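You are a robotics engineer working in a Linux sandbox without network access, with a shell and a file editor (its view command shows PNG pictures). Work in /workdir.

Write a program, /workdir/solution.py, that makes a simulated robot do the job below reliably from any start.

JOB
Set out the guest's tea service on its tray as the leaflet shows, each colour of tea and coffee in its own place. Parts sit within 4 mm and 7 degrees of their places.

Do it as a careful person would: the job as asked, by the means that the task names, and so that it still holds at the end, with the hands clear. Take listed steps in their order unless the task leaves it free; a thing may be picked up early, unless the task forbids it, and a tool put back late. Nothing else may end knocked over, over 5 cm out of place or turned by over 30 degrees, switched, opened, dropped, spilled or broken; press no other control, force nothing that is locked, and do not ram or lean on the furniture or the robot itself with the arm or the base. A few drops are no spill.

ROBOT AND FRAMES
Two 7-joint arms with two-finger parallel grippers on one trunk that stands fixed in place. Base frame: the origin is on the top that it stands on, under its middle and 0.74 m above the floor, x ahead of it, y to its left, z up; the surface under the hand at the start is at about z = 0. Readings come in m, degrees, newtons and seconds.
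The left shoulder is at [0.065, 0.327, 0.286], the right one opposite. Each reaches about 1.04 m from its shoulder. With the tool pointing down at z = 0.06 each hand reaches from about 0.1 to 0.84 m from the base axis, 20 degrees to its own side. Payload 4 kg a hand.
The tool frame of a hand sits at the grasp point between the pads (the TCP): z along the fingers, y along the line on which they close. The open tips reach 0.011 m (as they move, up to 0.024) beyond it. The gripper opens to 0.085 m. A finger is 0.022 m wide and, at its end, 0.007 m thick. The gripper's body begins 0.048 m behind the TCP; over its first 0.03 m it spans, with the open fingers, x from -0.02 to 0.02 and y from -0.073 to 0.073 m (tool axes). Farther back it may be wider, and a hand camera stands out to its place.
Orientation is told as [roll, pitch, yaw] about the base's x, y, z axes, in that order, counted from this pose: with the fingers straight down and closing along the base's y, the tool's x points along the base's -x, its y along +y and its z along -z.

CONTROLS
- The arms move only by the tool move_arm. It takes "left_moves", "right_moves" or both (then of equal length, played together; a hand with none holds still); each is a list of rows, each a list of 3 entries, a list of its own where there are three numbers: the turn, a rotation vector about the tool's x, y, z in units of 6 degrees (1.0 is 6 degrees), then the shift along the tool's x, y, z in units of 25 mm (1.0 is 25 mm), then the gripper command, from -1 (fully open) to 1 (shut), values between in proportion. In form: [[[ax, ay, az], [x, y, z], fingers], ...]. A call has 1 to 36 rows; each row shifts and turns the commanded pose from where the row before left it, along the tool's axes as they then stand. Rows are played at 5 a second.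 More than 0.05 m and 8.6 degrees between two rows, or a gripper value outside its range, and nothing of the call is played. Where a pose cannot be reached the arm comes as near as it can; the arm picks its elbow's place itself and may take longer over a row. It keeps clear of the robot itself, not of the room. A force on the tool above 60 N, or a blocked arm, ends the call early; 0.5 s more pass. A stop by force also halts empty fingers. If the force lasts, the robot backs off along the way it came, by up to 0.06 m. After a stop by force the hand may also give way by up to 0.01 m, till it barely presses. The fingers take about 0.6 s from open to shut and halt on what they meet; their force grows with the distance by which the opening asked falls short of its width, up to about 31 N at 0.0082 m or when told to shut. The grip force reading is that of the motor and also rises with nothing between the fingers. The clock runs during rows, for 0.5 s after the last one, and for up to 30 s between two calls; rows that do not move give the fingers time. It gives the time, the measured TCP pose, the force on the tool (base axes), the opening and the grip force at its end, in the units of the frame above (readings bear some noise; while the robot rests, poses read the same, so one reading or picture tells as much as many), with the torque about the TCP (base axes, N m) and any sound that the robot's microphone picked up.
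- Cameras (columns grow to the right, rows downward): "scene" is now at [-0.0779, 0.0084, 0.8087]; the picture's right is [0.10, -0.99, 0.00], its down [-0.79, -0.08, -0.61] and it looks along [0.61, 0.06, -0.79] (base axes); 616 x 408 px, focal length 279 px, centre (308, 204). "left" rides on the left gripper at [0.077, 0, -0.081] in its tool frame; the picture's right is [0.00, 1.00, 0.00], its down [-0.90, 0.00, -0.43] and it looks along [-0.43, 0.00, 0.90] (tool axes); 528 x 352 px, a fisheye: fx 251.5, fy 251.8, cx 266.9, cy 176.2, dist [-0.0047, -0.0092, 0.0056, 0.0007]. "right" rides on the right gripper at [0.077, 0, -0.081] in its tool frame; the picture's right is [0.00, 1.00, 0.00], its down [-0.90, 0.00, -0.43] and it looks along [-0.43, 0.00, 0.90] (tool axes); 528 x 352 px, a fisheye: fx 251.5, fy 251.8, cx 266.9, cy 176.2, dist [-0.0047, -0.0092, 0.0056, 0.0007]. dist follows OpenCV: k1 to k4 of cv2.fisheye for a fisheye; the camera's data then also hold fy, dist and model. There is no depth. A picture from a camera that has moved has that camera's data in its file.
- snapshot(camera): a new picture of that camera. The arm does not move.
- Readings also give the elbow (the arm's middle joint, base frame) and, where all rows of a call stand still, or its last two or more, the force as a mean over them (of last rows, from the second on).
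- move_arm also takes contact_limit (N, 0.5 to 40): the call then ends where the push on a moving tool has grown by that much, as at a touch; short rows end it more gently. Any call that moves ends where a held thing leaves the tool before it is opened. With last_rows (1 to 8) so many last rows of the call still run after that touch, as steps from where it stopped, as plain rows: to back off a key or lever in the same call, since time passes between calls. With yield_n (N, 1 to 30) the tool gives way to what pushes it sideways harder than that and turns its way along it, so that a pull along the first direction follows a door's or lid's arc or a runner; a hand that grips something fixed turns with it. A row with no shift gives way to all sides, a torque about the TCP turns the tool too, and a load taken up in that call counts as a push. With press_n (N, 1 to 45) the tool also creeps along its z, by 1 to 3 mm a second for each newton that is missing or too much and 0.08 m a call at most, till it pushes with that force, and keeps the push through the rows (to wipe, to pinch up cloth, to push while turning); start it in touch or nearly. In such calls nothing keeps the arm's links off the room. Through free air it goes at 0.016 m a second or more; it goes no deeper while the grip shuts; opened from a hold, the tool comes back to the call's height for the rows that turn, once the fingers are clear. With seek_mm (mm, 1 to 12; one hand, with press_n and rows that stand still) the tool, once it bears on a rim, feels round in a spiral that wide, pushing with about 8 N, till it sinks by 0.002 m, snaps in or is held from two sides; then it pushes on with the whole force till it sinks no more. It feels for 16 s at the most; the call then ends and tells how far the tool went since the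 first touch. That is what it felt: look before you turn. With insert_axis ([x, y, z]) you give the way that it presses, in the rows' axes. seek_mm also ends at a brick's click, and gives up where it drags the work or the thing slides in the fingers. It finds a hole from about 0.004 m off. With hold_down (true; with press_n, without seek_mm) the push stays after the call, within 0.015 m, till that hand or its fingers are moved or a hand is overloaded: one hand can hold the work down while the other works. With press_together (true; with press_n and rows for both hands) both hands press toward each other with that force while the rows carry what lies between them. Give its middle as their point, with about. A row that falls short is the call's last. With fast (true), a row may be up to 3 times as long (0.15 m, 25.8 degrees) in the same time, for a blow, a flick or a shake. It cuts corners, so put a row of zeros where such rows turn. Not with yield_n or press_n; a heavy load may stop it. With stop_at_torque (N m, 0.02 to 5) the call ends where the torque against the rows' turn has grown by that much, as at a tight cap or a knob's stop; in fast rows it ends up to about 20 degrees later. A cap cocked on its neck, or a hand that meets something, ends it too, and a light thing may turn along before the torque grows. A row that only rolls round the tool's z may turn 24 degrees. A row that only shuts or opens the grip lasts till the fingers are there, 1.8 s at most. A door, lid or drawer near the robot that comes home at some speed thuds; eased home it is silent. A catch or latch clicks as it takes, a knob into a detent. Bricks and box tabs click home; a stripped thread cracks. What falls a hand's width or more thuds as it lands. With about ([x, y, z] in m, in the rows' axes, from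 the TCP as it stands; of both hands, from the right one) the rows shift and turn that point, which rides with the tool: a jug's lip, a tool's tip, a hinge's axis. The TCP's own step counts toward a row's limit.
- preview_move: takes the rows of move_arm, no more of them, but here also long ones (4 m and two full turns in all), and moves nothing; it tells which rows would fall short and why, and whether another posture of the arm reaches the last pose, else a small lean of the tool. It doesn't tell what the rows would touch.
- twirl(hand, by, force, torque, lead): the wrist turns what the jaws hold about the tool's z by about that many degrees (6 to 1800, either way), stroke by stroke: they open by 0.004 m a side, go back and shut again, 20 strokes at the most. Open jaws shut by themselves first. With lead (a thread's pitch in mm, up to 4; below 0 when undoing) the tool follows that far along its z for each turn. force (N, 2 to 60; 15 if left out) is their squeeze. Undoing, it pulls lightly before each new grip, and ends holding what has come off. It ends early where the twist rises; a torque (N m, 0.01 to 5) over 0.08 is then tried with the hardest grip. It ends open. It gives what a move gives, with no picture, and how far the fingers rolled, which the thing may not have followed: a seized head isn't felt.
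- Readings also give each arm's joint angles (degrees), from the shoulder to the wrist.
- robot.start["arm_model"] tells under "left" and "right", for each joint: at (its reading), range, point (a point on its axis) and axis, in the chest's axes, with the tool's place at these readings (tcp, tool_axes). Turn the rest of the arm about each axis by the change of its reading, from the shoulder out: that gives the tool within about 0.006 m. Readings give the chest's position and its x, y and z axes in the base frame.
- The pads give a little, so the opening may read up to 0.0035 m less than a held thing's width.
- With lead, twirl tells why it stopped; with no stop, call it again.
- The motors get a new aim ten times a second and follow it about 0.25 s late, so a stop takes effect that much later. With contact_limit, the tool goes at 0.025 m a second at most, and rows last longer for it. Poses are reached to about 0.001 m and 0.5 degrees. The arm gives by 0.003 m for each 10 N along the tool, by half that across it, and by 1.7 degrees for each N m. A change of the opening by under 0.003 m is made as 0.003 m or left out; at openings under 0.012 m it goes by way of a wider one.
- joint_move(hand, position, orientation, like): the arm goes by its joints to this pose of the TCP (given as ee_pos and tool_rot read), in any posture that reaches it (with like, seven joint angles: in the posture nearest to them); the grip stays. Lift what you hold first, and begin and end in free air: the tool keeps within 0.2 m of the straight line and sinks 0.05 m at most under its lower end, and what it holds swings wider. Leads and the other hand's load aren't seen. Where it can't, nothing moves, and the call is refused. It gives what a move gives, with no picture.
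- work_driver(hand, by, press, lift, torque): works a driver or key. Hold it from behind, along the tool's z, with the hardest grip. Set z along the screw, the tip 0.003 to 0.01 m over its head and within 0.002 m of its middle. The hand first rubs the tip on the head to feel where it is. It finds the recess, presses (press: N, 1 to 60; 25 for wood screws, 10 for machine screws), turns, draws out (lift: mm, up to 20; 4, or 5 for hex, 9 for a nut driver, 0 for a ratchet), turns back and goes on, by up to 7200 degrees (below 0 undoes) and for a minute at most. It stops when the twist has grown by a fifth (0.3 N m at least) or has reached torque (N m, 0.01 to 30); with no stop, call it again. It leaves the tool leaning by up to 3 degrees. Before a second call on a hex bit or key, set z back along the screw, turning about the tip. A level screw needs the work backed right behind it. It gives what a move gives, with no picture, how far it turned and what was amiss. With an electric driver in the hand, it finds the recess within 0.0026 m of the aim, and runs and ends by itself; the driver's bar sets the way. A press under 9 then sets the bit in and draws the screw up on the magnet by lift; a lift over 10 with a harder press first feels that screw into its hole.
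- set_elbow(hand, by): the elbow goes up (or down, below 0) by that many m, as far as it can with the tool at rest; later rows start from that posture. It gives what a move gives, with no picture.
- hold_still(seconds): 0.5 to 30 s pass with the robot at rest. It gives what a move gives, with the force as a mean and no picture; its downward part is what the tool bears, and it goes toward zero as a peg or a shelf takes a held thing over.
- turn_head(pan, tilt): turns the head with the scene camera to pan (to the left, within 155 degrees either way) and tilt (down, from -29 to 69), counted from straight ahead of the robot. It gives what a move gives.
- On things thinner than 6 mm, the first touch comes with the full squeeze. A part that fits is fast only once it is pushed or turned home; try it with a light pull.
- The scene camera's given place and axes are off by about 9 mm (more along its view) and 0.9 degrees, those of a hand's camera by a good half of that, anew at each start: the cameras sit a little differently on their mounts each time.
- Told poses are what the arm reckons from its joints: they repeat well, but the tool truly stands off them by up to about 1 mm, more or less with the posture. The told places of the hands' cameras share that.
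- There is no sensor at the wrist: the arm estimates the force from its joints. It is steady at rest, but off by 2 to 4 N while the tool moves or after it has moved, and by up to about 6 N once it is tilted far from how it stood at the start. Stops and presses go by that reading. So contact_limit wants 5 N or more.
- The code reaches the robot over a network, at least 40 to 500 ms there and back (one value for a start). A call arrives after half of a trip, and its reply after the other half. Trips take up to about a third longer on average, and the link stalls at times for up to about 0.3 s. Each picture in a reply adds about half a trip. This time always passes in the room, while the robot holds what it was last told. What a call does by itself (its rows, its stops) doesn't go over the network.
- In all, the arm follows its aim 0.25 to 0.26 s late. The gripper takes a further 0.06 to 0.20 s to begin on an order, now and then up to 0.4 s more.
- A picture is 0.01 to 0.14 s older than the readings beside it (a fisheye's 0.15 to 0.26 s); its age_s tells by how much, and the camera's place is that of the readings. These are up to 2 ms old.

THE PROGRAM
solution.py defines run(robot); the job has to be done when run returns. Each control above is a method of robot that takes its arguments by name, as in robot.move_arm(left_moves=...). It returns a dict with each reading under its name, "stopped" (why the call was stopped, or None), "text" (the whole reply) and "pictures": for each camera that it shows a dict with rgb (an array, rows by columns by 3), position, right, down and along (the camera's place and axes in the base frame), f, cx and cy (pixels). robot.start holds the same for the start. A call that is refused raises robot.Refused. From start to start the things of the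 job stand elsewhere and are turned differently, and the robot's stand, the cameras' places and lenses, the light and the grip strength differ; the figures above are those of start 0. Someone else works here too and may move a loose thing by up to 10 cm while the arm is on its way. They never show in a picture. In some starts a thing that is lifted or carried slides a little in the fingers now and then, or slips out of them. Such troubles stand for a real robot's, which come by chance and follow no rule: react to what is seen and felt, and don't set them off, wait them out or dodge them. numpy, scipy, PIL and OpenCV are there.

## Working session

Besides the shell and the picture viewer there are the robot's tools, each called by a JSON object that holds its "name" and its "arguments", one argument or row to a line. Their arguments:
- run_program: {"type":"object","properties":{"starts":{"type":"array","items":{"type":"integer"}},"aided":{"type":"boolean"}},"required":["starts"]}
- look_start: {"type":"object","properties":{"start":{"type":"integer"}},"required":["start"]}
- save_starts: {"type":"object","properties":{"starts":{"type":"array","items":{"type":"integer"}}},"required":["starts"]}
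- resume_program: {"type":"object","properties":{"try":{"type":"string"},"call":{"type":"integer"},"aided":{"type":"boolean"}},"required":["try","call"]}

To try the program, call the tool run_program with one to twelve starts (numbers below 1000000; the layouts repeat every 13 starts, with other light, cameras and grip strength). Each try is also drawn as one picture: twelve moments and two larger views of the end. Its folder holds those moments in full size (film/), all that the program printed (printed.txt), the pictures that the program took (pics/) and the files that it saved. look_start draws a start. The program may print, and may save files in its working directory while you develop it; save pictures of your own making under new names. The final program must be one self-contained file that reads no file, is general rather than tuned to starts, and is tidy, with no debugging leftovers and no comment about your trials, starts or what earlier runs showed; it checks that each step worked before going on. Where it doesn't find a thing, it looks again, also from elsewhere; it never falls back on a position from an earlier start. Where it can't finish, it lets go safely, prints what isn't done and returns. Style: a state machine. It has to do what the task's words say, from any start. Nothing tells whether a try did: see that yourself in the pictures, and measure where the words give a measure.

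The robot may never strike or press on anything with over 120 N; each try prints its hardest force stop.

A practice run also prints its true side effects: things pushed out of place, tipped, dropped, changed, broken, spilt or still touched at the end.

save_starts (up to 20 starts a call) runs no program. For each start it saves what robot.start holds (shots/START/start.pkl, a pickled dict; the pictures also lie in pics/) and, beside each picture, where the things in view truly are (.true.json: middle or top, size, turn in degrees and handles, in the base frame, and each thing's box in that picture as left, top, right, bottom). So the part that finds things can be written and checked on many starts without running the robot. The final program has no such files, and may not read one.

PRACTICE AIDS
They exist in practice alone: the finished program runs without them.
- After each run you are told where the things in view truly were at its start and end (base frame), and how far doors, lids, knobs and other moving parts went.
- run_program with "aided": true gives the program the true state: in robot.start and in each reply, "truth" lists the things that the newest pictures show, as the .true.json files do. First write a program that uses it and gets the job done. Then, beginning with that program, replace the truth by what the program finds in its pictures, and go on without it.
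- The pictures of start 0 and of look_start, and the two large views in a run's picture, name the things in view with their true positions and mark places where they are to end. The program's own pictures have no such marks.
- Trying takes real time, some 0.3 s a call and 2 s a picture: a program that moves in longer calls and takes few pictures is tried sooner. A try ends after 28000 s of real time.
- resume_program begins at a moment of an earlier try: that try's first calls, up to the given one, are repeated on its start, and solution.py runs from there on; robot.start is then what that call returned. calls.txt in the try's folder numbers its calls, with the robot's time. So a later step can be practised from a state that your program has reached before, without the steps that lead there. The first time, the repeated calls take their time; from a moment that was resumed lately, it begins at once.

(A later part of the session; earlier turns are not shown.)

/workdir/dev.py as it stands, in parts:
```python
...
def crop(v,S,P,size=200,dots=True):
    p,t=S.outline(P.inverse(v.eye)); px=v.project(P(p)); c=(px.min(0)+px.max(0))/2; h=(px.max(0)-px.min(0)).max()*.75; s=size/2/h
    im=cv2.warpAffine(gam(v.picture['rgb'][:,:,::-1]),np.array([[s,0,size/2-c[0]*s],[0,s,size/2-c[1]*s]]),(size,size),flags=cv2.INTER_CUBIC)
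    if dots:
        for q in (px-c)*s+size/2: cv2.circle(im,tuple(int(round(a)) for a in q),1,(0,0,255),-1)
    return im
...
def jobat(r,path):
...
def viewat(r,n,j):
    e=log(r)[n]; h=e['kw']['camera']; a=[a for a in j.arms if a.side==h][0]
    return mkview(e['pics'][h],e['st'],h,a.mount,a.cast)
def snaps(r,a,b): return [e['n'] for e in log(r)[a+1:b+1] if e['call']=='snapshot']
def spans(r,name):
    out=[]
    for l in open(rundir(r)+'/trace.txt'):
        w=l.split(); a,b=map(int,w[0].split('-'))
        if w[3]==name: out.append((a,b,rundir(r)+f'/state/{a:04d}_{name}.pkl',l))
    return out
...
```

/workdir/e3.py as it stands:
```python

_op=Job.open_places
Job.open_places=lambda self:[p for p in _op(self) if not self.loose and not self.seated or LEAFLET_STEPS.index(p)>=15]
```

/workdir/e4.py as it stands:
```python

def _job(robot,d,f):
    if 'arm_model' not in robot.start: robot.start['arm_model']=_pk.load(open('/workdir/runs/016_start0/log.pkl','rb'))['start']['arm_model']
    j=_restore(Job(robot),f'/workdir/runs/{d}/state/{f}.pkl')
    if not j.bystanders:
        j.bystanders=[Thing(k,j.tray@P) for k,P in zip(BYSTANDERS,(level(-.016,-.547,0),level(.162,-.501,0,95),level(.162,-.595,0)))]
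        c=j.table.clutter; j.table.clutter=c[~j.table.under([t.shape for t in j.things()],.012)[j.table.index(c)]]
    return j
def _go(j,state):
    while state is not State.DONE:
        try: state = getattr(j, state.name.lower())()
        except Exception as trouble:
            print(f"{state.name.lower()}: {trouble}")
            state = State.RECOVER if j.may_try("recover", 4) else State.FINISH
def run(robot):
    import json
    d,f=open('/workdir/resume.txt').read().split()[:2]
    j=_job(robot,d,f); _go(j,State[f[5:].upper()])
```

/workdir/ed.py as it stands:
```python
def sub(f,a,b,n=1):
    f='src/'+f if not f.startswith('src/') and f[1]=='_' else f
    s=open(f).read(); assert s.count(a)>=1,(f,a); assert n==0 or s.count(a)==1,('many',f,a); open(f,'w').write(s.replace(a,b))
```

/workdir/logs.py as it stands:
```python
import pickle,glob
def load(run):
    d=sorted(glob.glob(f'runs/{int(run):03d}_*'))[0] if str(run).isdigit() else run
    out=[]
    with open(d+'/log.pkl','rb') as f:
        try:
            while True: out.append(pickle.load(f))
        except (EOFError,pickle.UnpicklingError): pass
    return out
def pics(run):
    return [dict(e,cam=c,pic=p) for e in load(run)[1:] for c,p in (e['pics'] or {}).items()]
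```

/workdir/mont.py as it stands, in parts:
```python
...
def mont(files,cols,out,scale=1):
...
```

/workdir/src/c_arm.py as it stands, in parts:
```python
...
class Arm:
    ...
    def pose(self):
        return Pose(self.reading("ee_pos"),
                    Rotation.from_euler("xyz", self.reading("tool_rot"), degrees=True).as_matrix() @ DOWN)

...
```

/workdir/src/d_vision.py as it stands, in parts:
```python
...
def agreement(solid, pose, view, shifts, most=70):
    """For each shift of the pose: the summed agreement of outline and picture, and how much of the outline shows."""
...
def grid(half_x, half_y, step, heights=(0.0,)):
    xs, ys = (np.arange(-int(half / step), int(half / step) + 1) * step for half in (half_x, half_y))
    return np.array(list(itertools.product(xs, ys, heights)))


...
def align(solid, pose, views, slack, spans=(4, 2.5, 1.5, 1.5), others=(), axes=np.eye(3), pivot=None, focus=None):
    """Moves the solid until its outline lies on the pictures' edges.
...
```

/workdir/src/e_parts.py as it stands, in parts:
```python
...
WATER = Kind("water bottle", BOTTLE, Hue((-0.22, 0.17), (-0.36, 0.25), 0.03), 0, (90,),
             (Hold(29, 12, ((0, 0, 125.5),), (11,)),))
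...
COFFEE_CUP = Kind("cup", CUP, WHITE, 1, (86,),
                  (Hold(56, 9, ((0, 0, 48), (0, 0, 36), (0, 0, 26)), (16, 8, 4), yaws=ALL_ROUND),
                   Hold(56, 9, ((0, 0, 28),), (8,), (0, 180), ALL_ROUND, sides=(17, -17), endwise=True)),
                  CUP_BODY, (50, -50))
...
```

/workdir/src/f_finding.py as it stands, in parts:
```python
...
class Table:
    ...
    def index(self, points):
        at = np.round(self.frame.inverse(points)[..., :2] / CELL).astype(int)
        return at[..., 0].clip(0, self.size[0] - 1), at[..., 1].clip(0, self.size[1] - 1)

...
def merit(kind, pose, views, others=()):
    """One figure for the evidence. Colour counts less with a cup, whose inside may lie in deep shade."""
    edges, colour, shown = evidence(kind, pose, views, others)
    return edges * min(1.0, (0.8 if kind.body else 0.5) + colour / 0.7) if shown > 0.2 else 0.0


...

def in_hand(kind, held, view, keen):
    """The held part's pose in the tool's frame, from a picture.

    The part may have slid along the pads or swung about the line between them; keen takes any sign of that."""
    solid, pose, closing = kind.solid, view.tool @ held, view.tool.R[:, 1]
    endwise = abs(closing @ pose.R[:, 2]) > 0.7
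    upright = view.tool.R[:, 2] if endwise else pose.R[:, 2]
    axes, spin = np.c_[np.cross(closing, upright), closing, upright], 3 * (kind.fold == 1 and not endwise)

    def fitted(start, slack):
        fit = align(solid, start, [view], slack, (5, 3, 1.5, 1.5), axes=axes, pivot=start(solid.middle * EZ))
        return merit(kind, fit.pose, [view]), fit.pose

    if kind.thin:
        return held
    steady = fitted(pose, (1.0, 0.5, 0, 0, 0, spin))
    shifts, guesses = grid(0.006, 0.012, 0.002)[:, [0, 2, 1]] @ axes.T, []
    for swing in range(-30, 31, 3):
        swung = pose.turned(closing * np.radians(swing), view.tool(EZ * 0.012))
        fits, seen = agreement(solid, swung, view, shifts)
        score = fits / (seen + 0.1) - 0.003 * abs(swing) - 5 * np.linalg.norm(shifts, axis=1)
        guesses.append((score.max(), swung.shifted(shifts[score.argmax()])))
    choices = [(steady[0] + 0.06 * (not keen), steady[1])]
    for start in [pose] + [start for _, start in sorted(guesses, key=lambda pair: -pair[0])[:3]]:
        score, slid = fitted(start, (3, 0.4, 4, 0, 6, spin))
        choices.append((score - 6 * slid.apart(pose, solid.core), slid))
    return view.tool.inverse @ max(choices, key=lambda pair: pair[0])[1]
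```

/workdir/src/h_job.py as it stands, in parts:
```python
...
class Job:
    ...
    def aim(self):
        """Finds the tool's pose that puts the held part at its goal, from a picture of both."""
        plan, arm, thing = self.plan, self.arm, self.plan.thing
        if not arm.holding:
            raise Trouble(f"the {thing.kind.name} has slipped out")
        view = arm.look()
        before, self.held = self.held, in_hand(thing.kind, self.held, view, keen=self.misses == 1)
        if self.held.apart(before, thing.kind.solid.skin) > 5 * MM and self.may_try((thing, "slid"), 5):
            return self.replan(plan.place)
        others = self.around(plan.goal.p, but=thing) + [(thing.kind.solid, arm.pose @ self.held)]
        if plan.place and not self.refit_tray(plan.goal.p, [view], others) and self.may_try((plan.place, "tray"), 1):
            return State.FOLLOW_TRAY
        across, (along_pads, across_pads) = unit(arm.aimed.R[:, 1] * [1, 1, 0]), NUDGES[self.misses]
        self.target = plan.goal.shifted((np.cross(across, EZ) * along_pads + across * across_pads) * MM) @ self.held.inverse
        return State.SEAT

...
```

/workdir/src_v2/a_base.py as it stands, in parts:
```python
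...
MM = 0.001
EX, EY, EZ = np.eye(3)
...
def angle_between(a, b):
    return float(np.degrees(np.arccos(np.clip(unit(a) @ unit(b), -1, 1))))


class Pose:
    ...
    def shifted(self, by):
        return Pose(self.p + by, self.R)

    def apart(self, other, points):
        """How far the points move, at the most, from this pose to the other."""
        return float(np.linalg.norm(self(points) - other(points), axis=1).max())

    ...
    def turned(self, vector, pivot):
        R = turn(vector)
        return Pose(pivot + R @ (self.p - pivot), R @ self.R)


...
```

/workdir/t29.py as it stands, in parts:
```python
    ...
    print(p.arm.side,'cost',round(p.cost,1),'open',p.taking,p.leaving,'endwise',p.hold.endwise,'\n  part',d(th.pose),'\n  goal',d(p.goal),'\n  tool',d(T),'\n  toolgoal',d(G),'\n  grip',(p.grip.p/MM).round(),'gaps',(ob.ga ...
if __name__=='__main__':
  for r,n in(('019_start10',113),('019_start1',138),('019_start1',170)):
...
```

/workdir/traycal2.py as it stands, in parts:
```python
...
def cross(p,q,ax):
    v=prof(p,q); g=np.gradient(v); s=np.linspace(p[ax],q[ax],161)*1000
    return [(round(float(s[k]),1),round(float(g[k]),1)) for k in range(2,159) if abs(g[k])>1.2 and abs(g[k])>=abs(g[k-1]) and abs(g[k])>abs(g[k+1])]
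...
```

View /workdir/v/a.png

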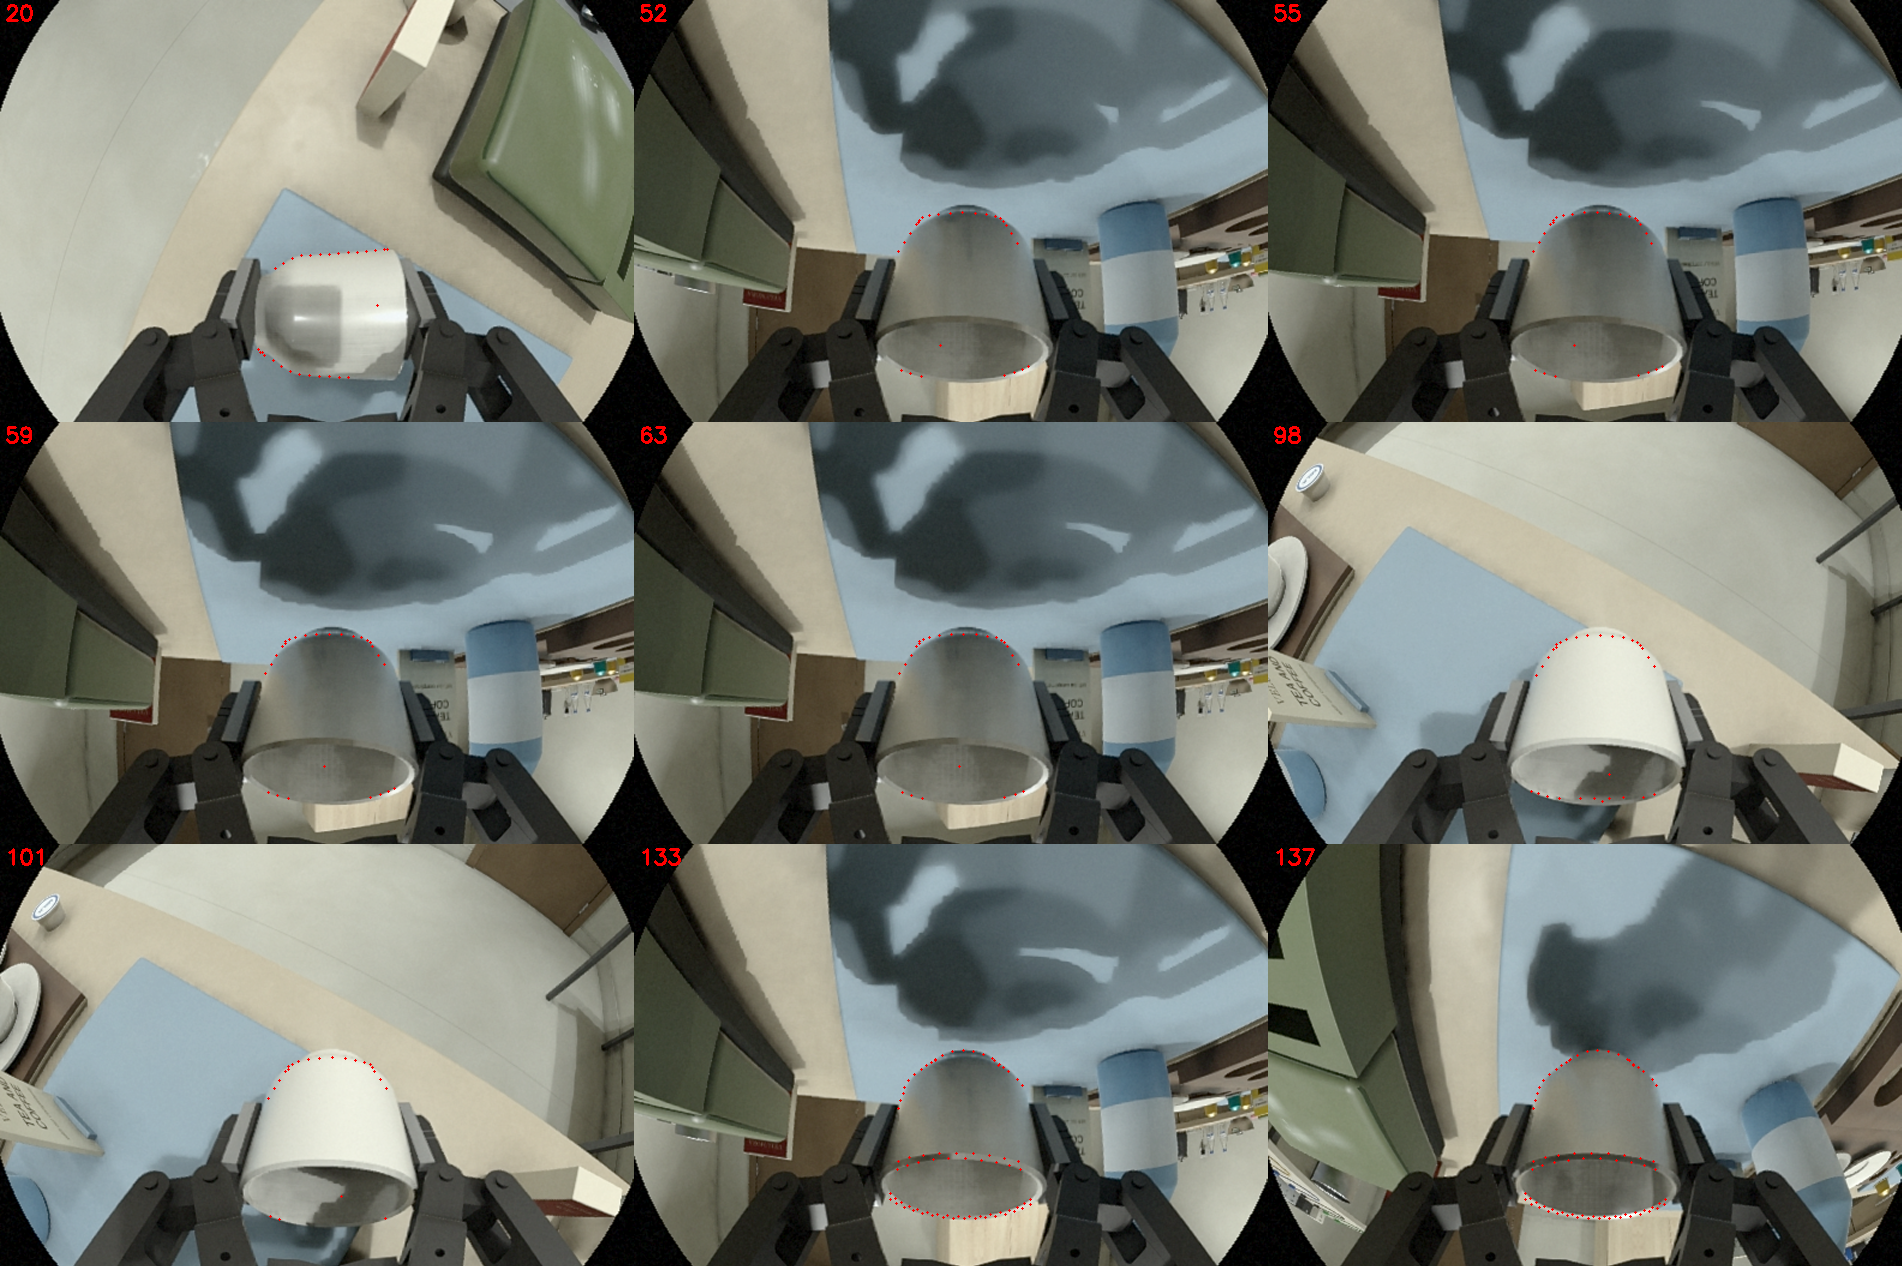

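```bash
cd /workdir && python - <<'E'
from ed import sub
s=open('src/f_finding.py').read()
a=s.index('    shifts, guesses = grid(0.006, 0.012, 0.002)')
s=s[:a]+'''    shifts, guesses = grid(0.012, 0.012, 0.002) @ view.tool.R[:, ::2].T, []
    for swing in range(-60, 61, 4):
        swung = pose.turned(closing * np.radians(swing), view.tool(EZ * 0.01))
        fits, seen = agreement(solid, swung, view, shifts)
        score = fits / (seen + 0.2) - 0.001 * abs(swing) - 4 * np.linalg.norm(shifts, axis=1)
        guesses.append((score.max(), swung.shifted(shifts[score.argmax()])))
    choices = [(steady[0] + 0.06 * (not keen), steady[1])]
    for start in [pose] + [start for _, start in sorted(guesses, key=lambda pair: -pair[0])[:5]]:
        score, slid = fitted(start, (3, 0.4, 4, 0, 6, spin))
        choices.append((score - min(6 * slid.apart(pose, solid.core), 0.1), slid))
    return view.tool.inverse @ max(choices, key=lambda pair: pair[0])[1]
'''
open('src/f_finding.py','w').write(s)
E
cat > t30.py <<'E'
from dev import *
from multiprocessing import Pool
def job(r):
    cv2.setNumThreads(1); o=[]; I=[]; N=0
    for a,b,f,l in spans(r,'aim'):
        if not snaps(r,a,b): continue
        j=jobat(r,f); k=j.plan.thing.kind
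        if k.thin: continue
        v=viewat(r,snaps(r,a,b)[0],j); N+=1
        h=in_hand(k,j.held,v,False); hk=in_hand(k,j.held,v,True); d=h.apart(j.held,k.solid.skin)/MM; dk=hk.apart(j.held,k.solid.skin)/MM
        if max(d,dk)>2.5:
            o.append(f'{r} {a} {k.name} moved {d:.1f} keen {dk:.1f} swing {angle_between(h.R[:,2],j.held.R[:,2]):.0f} m {merit(k,v.tool@j.held,[v]):.2f}->{merit(k,v.tool@h,[v]):.2f},{merit(k,v.tool@hk,[v]):.2f}')
            im=crop(v,k.solid,v.tool@hk,240); cv2.putText(im,f'{r[:3]} {a}',(5,20),0,.6,(0,0,255),2); I.append(im)
    return o+[f'{r} n={N}'],I
if __name__=='__main__':
    with Pool(2) as p: R=p.map(job,sys.argv[1:],1)
    print('\n'.join(x for r in R for x in r[0])); I=[i for r in R for i in r[1]]
    if I: mont(I[:32],8,'v/a.png')
E
ls runs | grep -E "^01[6-9]"; python t30.py 016_start0 017_start20 017_start15 019_start1 019_start10 020_start10
```

```text
016_start0
017_start15
017_start20
018_start20
019_start1
019_start10multiprocessing.pool.RemoteTraceback: 
"""
Traceback (most recent call last):
  File "/workdir/t30.py", line 10, in job
    h=in_hand(k,j.held,v,False); hk=in_hand(k,j.held,v,True); d=h.apart(j.held,k.solid.skin)/MM; dk=hk.apart(j.held,k.solid.skin)/MM
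  File "<string>", line 1307, in in_hand
ValueError: matmul: Input operand 1 has a mismatch in its core dimension 0, with gufunc signature (n?,k),(k,m?)->(n?,m?) (size 2 is different from 3)
"""

The above exception was the direct cause of the following exception:

Traceback (most recent call last):
  File "/workdir/t30.py", line 16, in <module>
    with Pool(2) as p: R=p.map(job,sys.argv[1:],1)
                         ~~~~~^^^^^^^^^^^^^^^^^^^^
ValueError: matmul: Input operand 1 has a mismatch in its core dimension 0, with gufunc signature (n?,k),(k,m?)->(n?,m?) (size 2 is different from 3)
```

```bash
cd /workdir && python - <<'E'
from ed import sub
sub('f_finding.py','grid(0.012, 0.012, 0.002) @ view.tool.R[:, ::2].T','grid(0.012, 0.012, 0.002)[:, :2] @ view.tool.R[:, ::2].T')
E
python t30.py 016_start0 017_start20 017_start15 019_start1 019_start10 020_start10
```

```text
016_start0 n=0
017_start20 275 teal capsule moved 0.8 keen 24.5 swing 0 m 0.50->0.55,0.70
017_start20 n=13
017_start15 n=9
019_start1 47 saucer moved 4.8 keen 4.8 swing 2 m 0.44->0.80,0.80
019_start1 95 saucer moved 4.5 keen 4.5 swing 2 m 0.46->0.72,0.72
019_start1 n=8
019_start10 48 saucer moved 4.2 keen 4.2 swing 1 m 0.41->0.79,0.79
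019_start10 72 saucer moved 4.0 keen 4.0 swing 1 m 0.42->0.69,0.69
019_start10 n=3
020_start10 19 cup moved 0.1 keen 9.3 swing 0 m 0.67->0.67,0.71
020_start10 51 cup moved 5.8 keen 5.8 swing 6 m 0.14->0.50,0.50
020_start10 54 cup moved 30.6 keen 30.6 swing 34 m 0.46->0.63,0.63
020_start10 58 cup moved 0.1 keen 30.5 swing 0 m 0.49->0.47,0.62
020_start10 62 cup moved 31.0 keen 31.0 swing 35 m 0.45->0.63,0.63
020_start10 66 cup moved 30.8 keen 30.8 swing 35 m 0.45->0.63,0.63
020_start10 70 cup moved 30.7 keen 30.7 swing 35 m 0.44->0.63,0.63
020_start10 74 cup moved 31.0 keen 31.0 swing 35 m 0.45->0.65,0.65
020_start10 97 cup moved 32.3 keen 32.3 swing 35 m 0.40->0.66,0.66
020_start10 100 cup moved 27.1 keen 27.1 swing 31 m 0.38->0.63,0.63
020_start10 132 cup moved 23.5 keen 23.5 swing 29 m 0.39->0.71,0.71
020_start10 n=17
```

View /workdir/v/a.png

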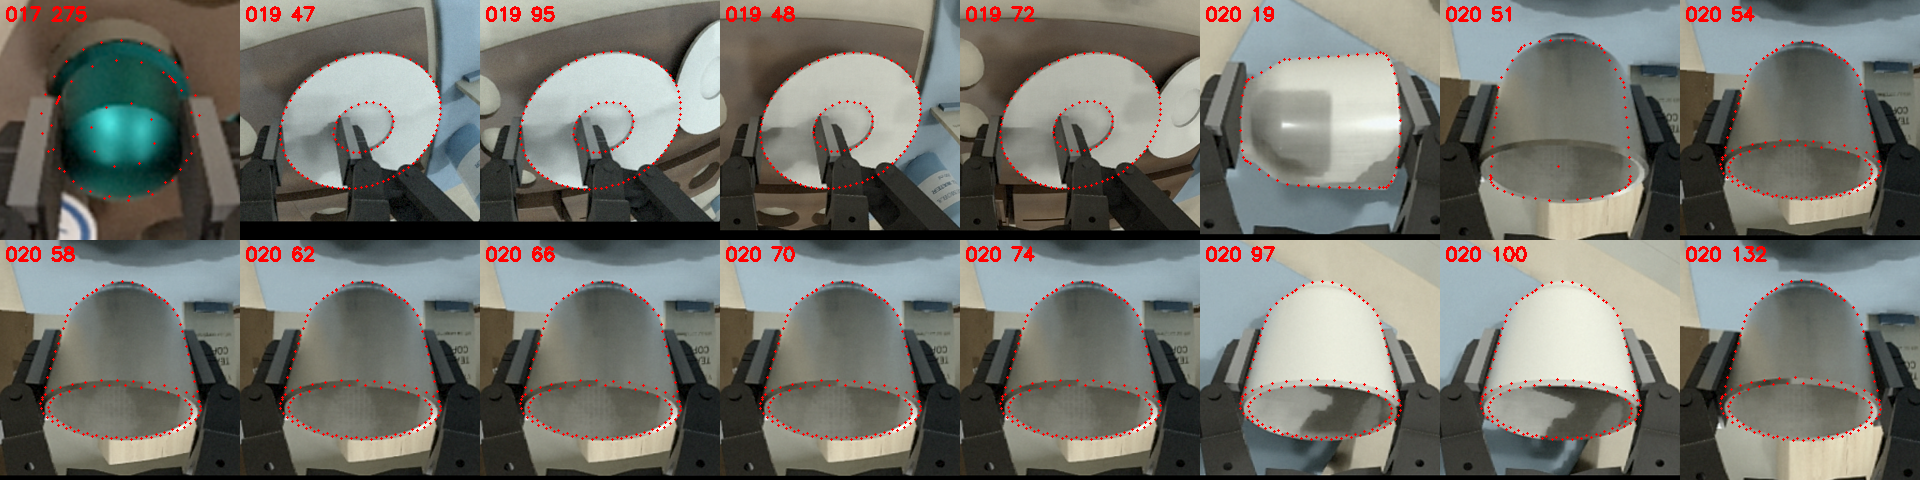

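```bash
cd /workdir && python - <<'E'
from ed import sub
sub('f_finding.py','''        return merit(kind, fit.pose, [view]), fit.pose
''','''        return merit(kind, fit.pose, [view]) + 0.1 * np.log(fit.count + 1), fit.pose
''')
sub('f_finding.py','''        score = fits / (seen + 0.2) - 0.001 * abs(swing) - 4 * np.linalg.norm(shifts, axis=1)
''','''        score = fits / (seen + 0.4) - 0.001 * abs(swing) - 4 * np.linalg.norm(shifts, axis=1)
''')
sub('f_finding.py','''min(6 * slid.apart(pose, solid.core), 0.1), slid))''','''min(8 * slid.apart(pose, solid.core), 0.08 if kind.body else 0.25), slid))''')
sub('f_finding.py','''    The part may have slid along the pads or swung about the line between them; keen takes any sign of that."""''',
'''    The part may have slid along the pads or swung about the line between them, as a cup readily does; keen takes any
    sign of that."""''')
E
python t30.py 017_start20 017_start15 019_start1 019_start10 020_start10
```

```text
017_start20 n=13
017_start15 n=9
019_start1 47 saucer moved 4.8 keen 4.8 swing 2 m 0.44->0.80,0.80
019_start1 95 saucer moved 4.5 keen 4.5 swing 2 m 0.46->0.73,0.73
019_start1 n=8
019_start10 48 saucer moved 4.2 keen 4.2 swing 1 m 0.41->0.79,0.79
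019_start10 72 saucer moved 4.0 keen 4.0 swing 1 m 0.42->0.69,0.69
019_start10 n=3
020_start10 19 cup moved 0.1 keen 3.3 swing 0 m 0.67->0.67,0.70
020_start10 51 cup moved 25.5 keen 25.5 swing 31 m 0.14->0.51,0.51
020_start10 54 cup moved 30.6 keen 30.6 swing 34 m 0.46->0.63,0.63
020_start10 62 cup moved 31.0 keen 31.0 swing 35 m 0.45->0.63,0.63
020_start10 66 cup moved 30.8 keen 30.8 swing 35 m 0.45->0.63,0.63
020_start10 70 cup moved 30.7 keen 30.7 swing 35 m 0.44->0.63,0.63
020_start10 74 cup moved 31.0 keen 31.0 swing 35 m 0.45->0.65,0.65
020_start10 90 cup moved 32.0 keen 32.0 swing 35 m 0.53->0.62,0.62
020_start10 97 cup moved 32.3 keen 32.3 swing 35 m 0.40->0.66,0.66
020_start10 100 cup moved 27.1 keen 27.1 swing 31 m 0.38->0.63,0.63
020_start10 132 cup moved 23.5 keen 23.5 swing 29 m 0.39->0.71,0.71
020_start10 n=17
```

```bash
cd /workdir && python - <<'E'
from ed import sub
s=open('src/f_finding.py').read()
a=s.index('    shifts, guesses = grid(0.012, 0.012, 0.002)')
s=s[:a]+'''    shifts, starts = grid(0.014, 0.014, 0.002)[:, :2] @ view.tool.R[:, ::2].T, [pose]
    for swing in range(-60, 61, 4):
        swung = pose.turned(closing * np.radians(swing), view.tool(EZ * 0.01))
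        fits, seen = agreement(solid, swung, view, shifts)
        starts.append(swung.shifted(shifts[(fits / (seen + 0.4) - 3 * np.linalg.norm(shifts, axis=1)).argmax()]))
    choices = [(steady[0] + 0.06 * (not keen), steady[1])]
    for start in starts:
        score, slid = fitted(start, (3, 0.4, 4, 0, 6, spin))
        choices.append((score - min(8 * slid.apart(pose, solid.core), 0.08 if kind.body else 0.25), slid))
    return view.tool.inverse @ max(choices, key=lambda pair: pair[0])[1]
'''
open('src/f_finding.py','w').write(s)
E
time python t30.py 017_start20 017_start15 019_start1 019_start10 020_start10
```

```text
017_start20 254 teal capsule moved 27.0 keen 27.0 swing 30 m 0.56->0.82,0.82
017_start20 n=13
017_start15 n=9
019_start1 47 saucer moved 4.8 keen 4.8 swing 2 m 0.44->0.80,0.80
019_start1 95 saucer moved 4.6 keen 4.6 swing 2 m 0.46->0.73,0.73
019_start1 n=8
019_start10 48 saucer moved 4.2 keen 4.2 swing 1 m 0.41->0.79,0.79
019_start10 72 saucer moved 4.0 keen 4.0 swing 1 m 0.42->0.69,0.69
019_start10 n=3
020_start10 19 cup moved 0.1 keen 3.3 swing 0 m 0.67->0.67,0.70
020_start10 51 cup moved 27.9 keen 27.9 swing 29 m 0.14->0.69,0.69
020_start10 54 cup moved 30.6 keen 30.6 swing 34 m 0.46->0.63,0.63
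020_start10 58 cup moved 30.5 keen 30.5 swing 34 m 0.49->0.62,0.62
020_start10 62 cup moved 31.0 keen 31.0 swing 35 m 0.45->0.63,0.63
020_start10 66 cup moved 30.8 keen 30.8 swing 35 m 0.45->0.63,0.63
020_start10 70 cup moved 30.7 keen 30.7 swing 35 m 0.44->0.63,0.63
020_start10 74 cup moved 31.0 keen 31.0 swing 35 m 0.45->0.65,0.65
020_start10 78 cup moved 30.7 keen 30.7 swing 35 m 0.45->0.64,0.64
020_start10 82 cup moved 31.2 keen 31.2 swing 35 m 0.49->0.64,0.64
020_start10 86 cup moved 31.6 keen 31.6 swing 35 m 0.54->0.63,0.63
020_start10 90 cup moved 32.0 keen 32.0 swing 35 m 0.53->0.62,0.62
020_start10 97 cup moved 32.3 keen 32.3 swing 35 m 0.40->0.66,0.66
020_start10 100 cup moved 27.1 keen 27.1 swing 31 m 0.38->0.63,0.63
020_start10 132 cup moved 23.5 keen 23.5 swing 29 m 0.39->0.71,0.71
020_start10 n=17
real	0m41.012s
user	1m0.461s
sys	0m0.753s
```

```bash
cd /workdir && python - <<'E'
from ed import sub
s=open('src/f_finding.py').read()
a=s.index('def in_hand(')
s=s[:a]+'''def in_hand(thing, held, view, keen):
    """The held part's pose in the tool's frame, from a picture.

    The part may have slid along the pads or swung about the line between them; keen takes any sign of that.
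    A heavy part that was picked up from its side is likely to have swung."""
    kind, solid, pose, closing = thing.kind, thing.kind.solid, view.tool @ held, view.tool.R[:, 1]
    endwise = abs(closing @ pose.R[:, 2]) > 0.7
    upright = view.tool.R[:, 2] if endwise else pose.R[:, 2]
    axes, spin = np.c_[np.cross(closing, upright), closing, upright], 3 * (kind.fold == 1 and not endwise)
    most_doubt = 0.08 if thing.fallen and kind in (COFFEE_CUP, WATER) else 1.0

    def fitted(start, slack):
        fit = align(solid, start, [view], slack, (5, 3, 1.5, 1.5), axes=axes, pivot=start(solid.middle * EZ))
        return merit(kind, fit.pose, [view]) + 0.1 * np.log(fit.count + 1), fit.pose

    if kind.thin:
        return held
    steady = fitted(pose, (1.0, 0.5, 0, 0, 0, spin))
    shifts, starts = grid(0.014, 0.014, 0.002)[:, :2] @ view.tool.R[:, ::2].T, [pose]
    for swing in range(-60, 61, 4):
        swung = pose.turned(closing * np.radians(swing), view.tool(EZ * 0.01))
        fits, seen = agreement(solid, swung, view, shifts)
        starts.append(swung.shifted(shifts[(fits / (seen + 0.4) - 3 * np.linalg.norm(shifts, axis=1)).argmax()]))
    choices = [(steady[0] + 0.06 * (not keen), steady[1])]
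    for start in starts:
        score, slid = fitted(start, (3, 0.4, 4, 0, 6, spin))
        moved = slid.apart(pose, solid.core)
        choices.append((score - min(6 * moved + (moved / 0.035) ** 2, most_doubt), slid))
    return view.tool.inverse @ max(choices, key=lambda pair: pair[0])[1]
'''
open('src/f_finding.py','w').write(s)
sub('h_job.py','in_hand(thing.kind, self.held','in_hand(thing, self.held')
sub('t30.py','h=in_hand(k,j.held,v,False); hk=in_hand(k,j.held,v,True)','h=in_hand(j.plan.thing,j.held,v,False); hk=in_hand(j.plan.thing,j.held,v,True)')
E
python t30.py 017_start20 017_start15 019_start1 019_start10 020_start10 | grep -v "cup moved [23][0-9]"; ls runs/019_start1/state | grep -E "^0124"; echo "019_start1 0124_study" > resume.txt;  ./dev.sh e3.py e4.py
```

```text
017_start20 n=13
017_start15 n=9
019_start1 47 saucer moved 4.7 keen 4.7 swing 1 m 0.44->0.80,0.80
019_start1 95 saucer moved 4.6 keen 4.6 swing 2 m 0.46->0.73,0.73
019_start1 n=8
019_start10 48 saucer moved 4.2 keen 4.2 swing 1 m 0.41->0.79,0.79
019_start10 72 saucer moved 4.0 keen 4.0 swing 1 m 0.42->0.69,0.69
019_start10 n=3
020_start10 19 cup moved 0.1 keen 3.3 swing 0 m 0.67->0.67,0.70
020_start10 n=17
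0124_choose.pkl
0124_study.pkl
built
```

{"name": "resume_program", "arguments": {
  "try": "019_start1",
  "call": 124
}}

```text
start 1: the program ran to its end; ended at 535 s after 99 calls; force stops 0; side effects: none; picture: runs/021_start1/film.png
truly, at the start (base frame, m): tea tray middle [0.53, 0.365, 0.017], turned 90.0 degrees; saucer middle [0.448, 0.015, 0.019], turned 90.0 degrees; coffee cup middle [0.679, -0.079, 0.026], turned -30.0 degrees; small water bottle middle [0.245, 0.102, 0.066], turned -69.0 degrees; saucer middle [0.574, 0.015, 0.019], turned 90.0 degrees; coffee cup middle [0.723, 0.21, 0.028], turned 77.0 degrees; small water bottle middle [0.51, 0.137, 0.075], turned 90.0 degrees; welcome card middle [0.59, 0.132, 0.052], turned 90.0 degrees; lower divider middle [0.42, 0.623, 0.025], turned 90.0 degrees; upper divider middle [0.48, 0.623, 0.029], turned 90.0 degrees; breakfast tea carton middle [0.548, 0.663, 0.034], turned 90.0 degrees; mint tea carton middle [0.485, 0.711, 0.034], turned 117.0 degrees; camomile tea carton middle [0.551, 0.598, 0.034], turned 120.0 degrees; berry tea carton middle [0.467, 0.769, 0.034], turned -88.0 degrees; coffee capsule middle [0.712, 0.53, 0.014], turned -158.0 degrees; coffee capsule middle [0.613, 0.663, 0.023], turned 90.0 degrees
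truly, at the end (base frame, m): tea tray middle [0.53, 0.365, 0.017], turned 90.0 degrees; saucer middle [0.597, 0.257, 0.017], turned 120.0 degrees; coffee cup middle [0.595, 0.375, 0.044], turned 90.0 degrees; small water bottle middle [0.245, 0.102, 0.066], turned -69.0 degrees; saucer middle [0.597, 0.368, 0.017], turned 120.0 degrees; coffee cup middle [0.597, 0.265, 0.044], turned 90.0 degrees; small water bottle middle [0.51, 0.137, 0.075], turned 90.0 degrees; welcome card middle [0.59, 0.132, 0.052], turned 90.0 degrees; lower divider middle [0.42, 0.623, 0.025], turned 90.0 degrees; upper divider middle [0.48, 0.623, 0.029], turned 90.0 degrees; breakfast tea carton middle [0.548, 0.663, 0.034], turned 90.0 degrees; mint tea carton middle [0.485, 0.711, 0.034], turned 117.0 degrees; camomile tea carton middle [0.551, 0.598, 0.034], turned 120.0 degrees; berry tea carton middle [0.467, 0.769, 0.034], turned -88.0 degrees; coffee capsule middle [0.712, 0.53, 0.014], turned -158.0 degrees; coffee capsule middle [0.613, 0.663, 0.023], turned 90.0 degrees
approach: the left hand fell short: out of reach
real s 259 cpu 23 calls 99 clock 535.1
```

```bash
cd /workdir && wc -l src/*.py && cat runs/021_start1/trace.txt | tail -60
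```

```text
  109 src/a_base.py
  239 src/b_shapes.py
  245 src/c_arm.py
  256 src/d_vision.py
  146 src/e_parts.py
  324 src/f_finding.py
  252 src/g_planning.py
  517 src/h_job.py
 2088 total
0-14 t315 cpu1 study -> CHOOSE 
14-14 t315 cpu0 choose -> DETOUR 
14-14 t315 cpu9 detour -> APPROACH 
14-21 t338 cpu0 approach -> GRASP 
21-24 t343 cpu0 grasp -> CARRY 
24-26 t350 cpu0 carry -> AIM 
26-27 t350 cpu1 aim -> SEAT 
27-29 t357 cpu0 seat -> RELEASE 
29-33 t363 cpu0 release -> VERIFY 
33-34 t363 cpu0 verify -> CHOOSE 
34-34 t363 cpu0 choose -> STUDY 
34-46 t392 cpu1 study -> CHOOSE 
46-46 t392 cpu0 choose -> DETOUR 
46-46 t392 cpu5 detour -> APPROACH 
46-53 t415 cpu0 approach -> GRASP 
53-56 t420 cpu0 grasp -> CARRY 
56-58 t427 cpu0 carry -> AIM 
58-59 t427 cpu1 aim -> SEAT 
59-61 t434 cpu0 seat -> RELEASE 
61-65 t440 cpu0 release -> VERIFY 
65-66 t440 cpu0 verify -> CHOOSE 
66-66 t440 cpu0 choose -> APPROACH cup left cost 0.2 at [0.487 0.011 0.037] tilt 0 lean 0,0 
66-68 t449 cpu0 approach -> TROUBLE the left hand fell short: out of reach 
68-68 t449 cpu0 recover -> CHOOSE 
68-68 t449 cpu0 choose -> APPROACH cup left cost 0.2 at [0.487 0.011 0.037] tilt 0 lean 0,0 
68-77 t474 cpu0 approach -> GRASP 
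77-80 t478 cpu0 grasp -> CARRY 
80-83 t492 cpu0 carry -> AIM 
83-84 t492 cpu1 aim -> SEAT 
84-86 t498 cpu0 seat -> RELEASE 
86-90 t504 cpu0 release -> VERIFY 
90-91 t504 cpu0 verify -> CHOOSE 
91-91 t504 cpu0 choose -> CHOOSE 
91-91 t504 cpu0 choose -> INSPECT 
91-98 t532 cpu0 inspect -> FINISH 
98-99 t535 cpu0 finish -> DONE 
```

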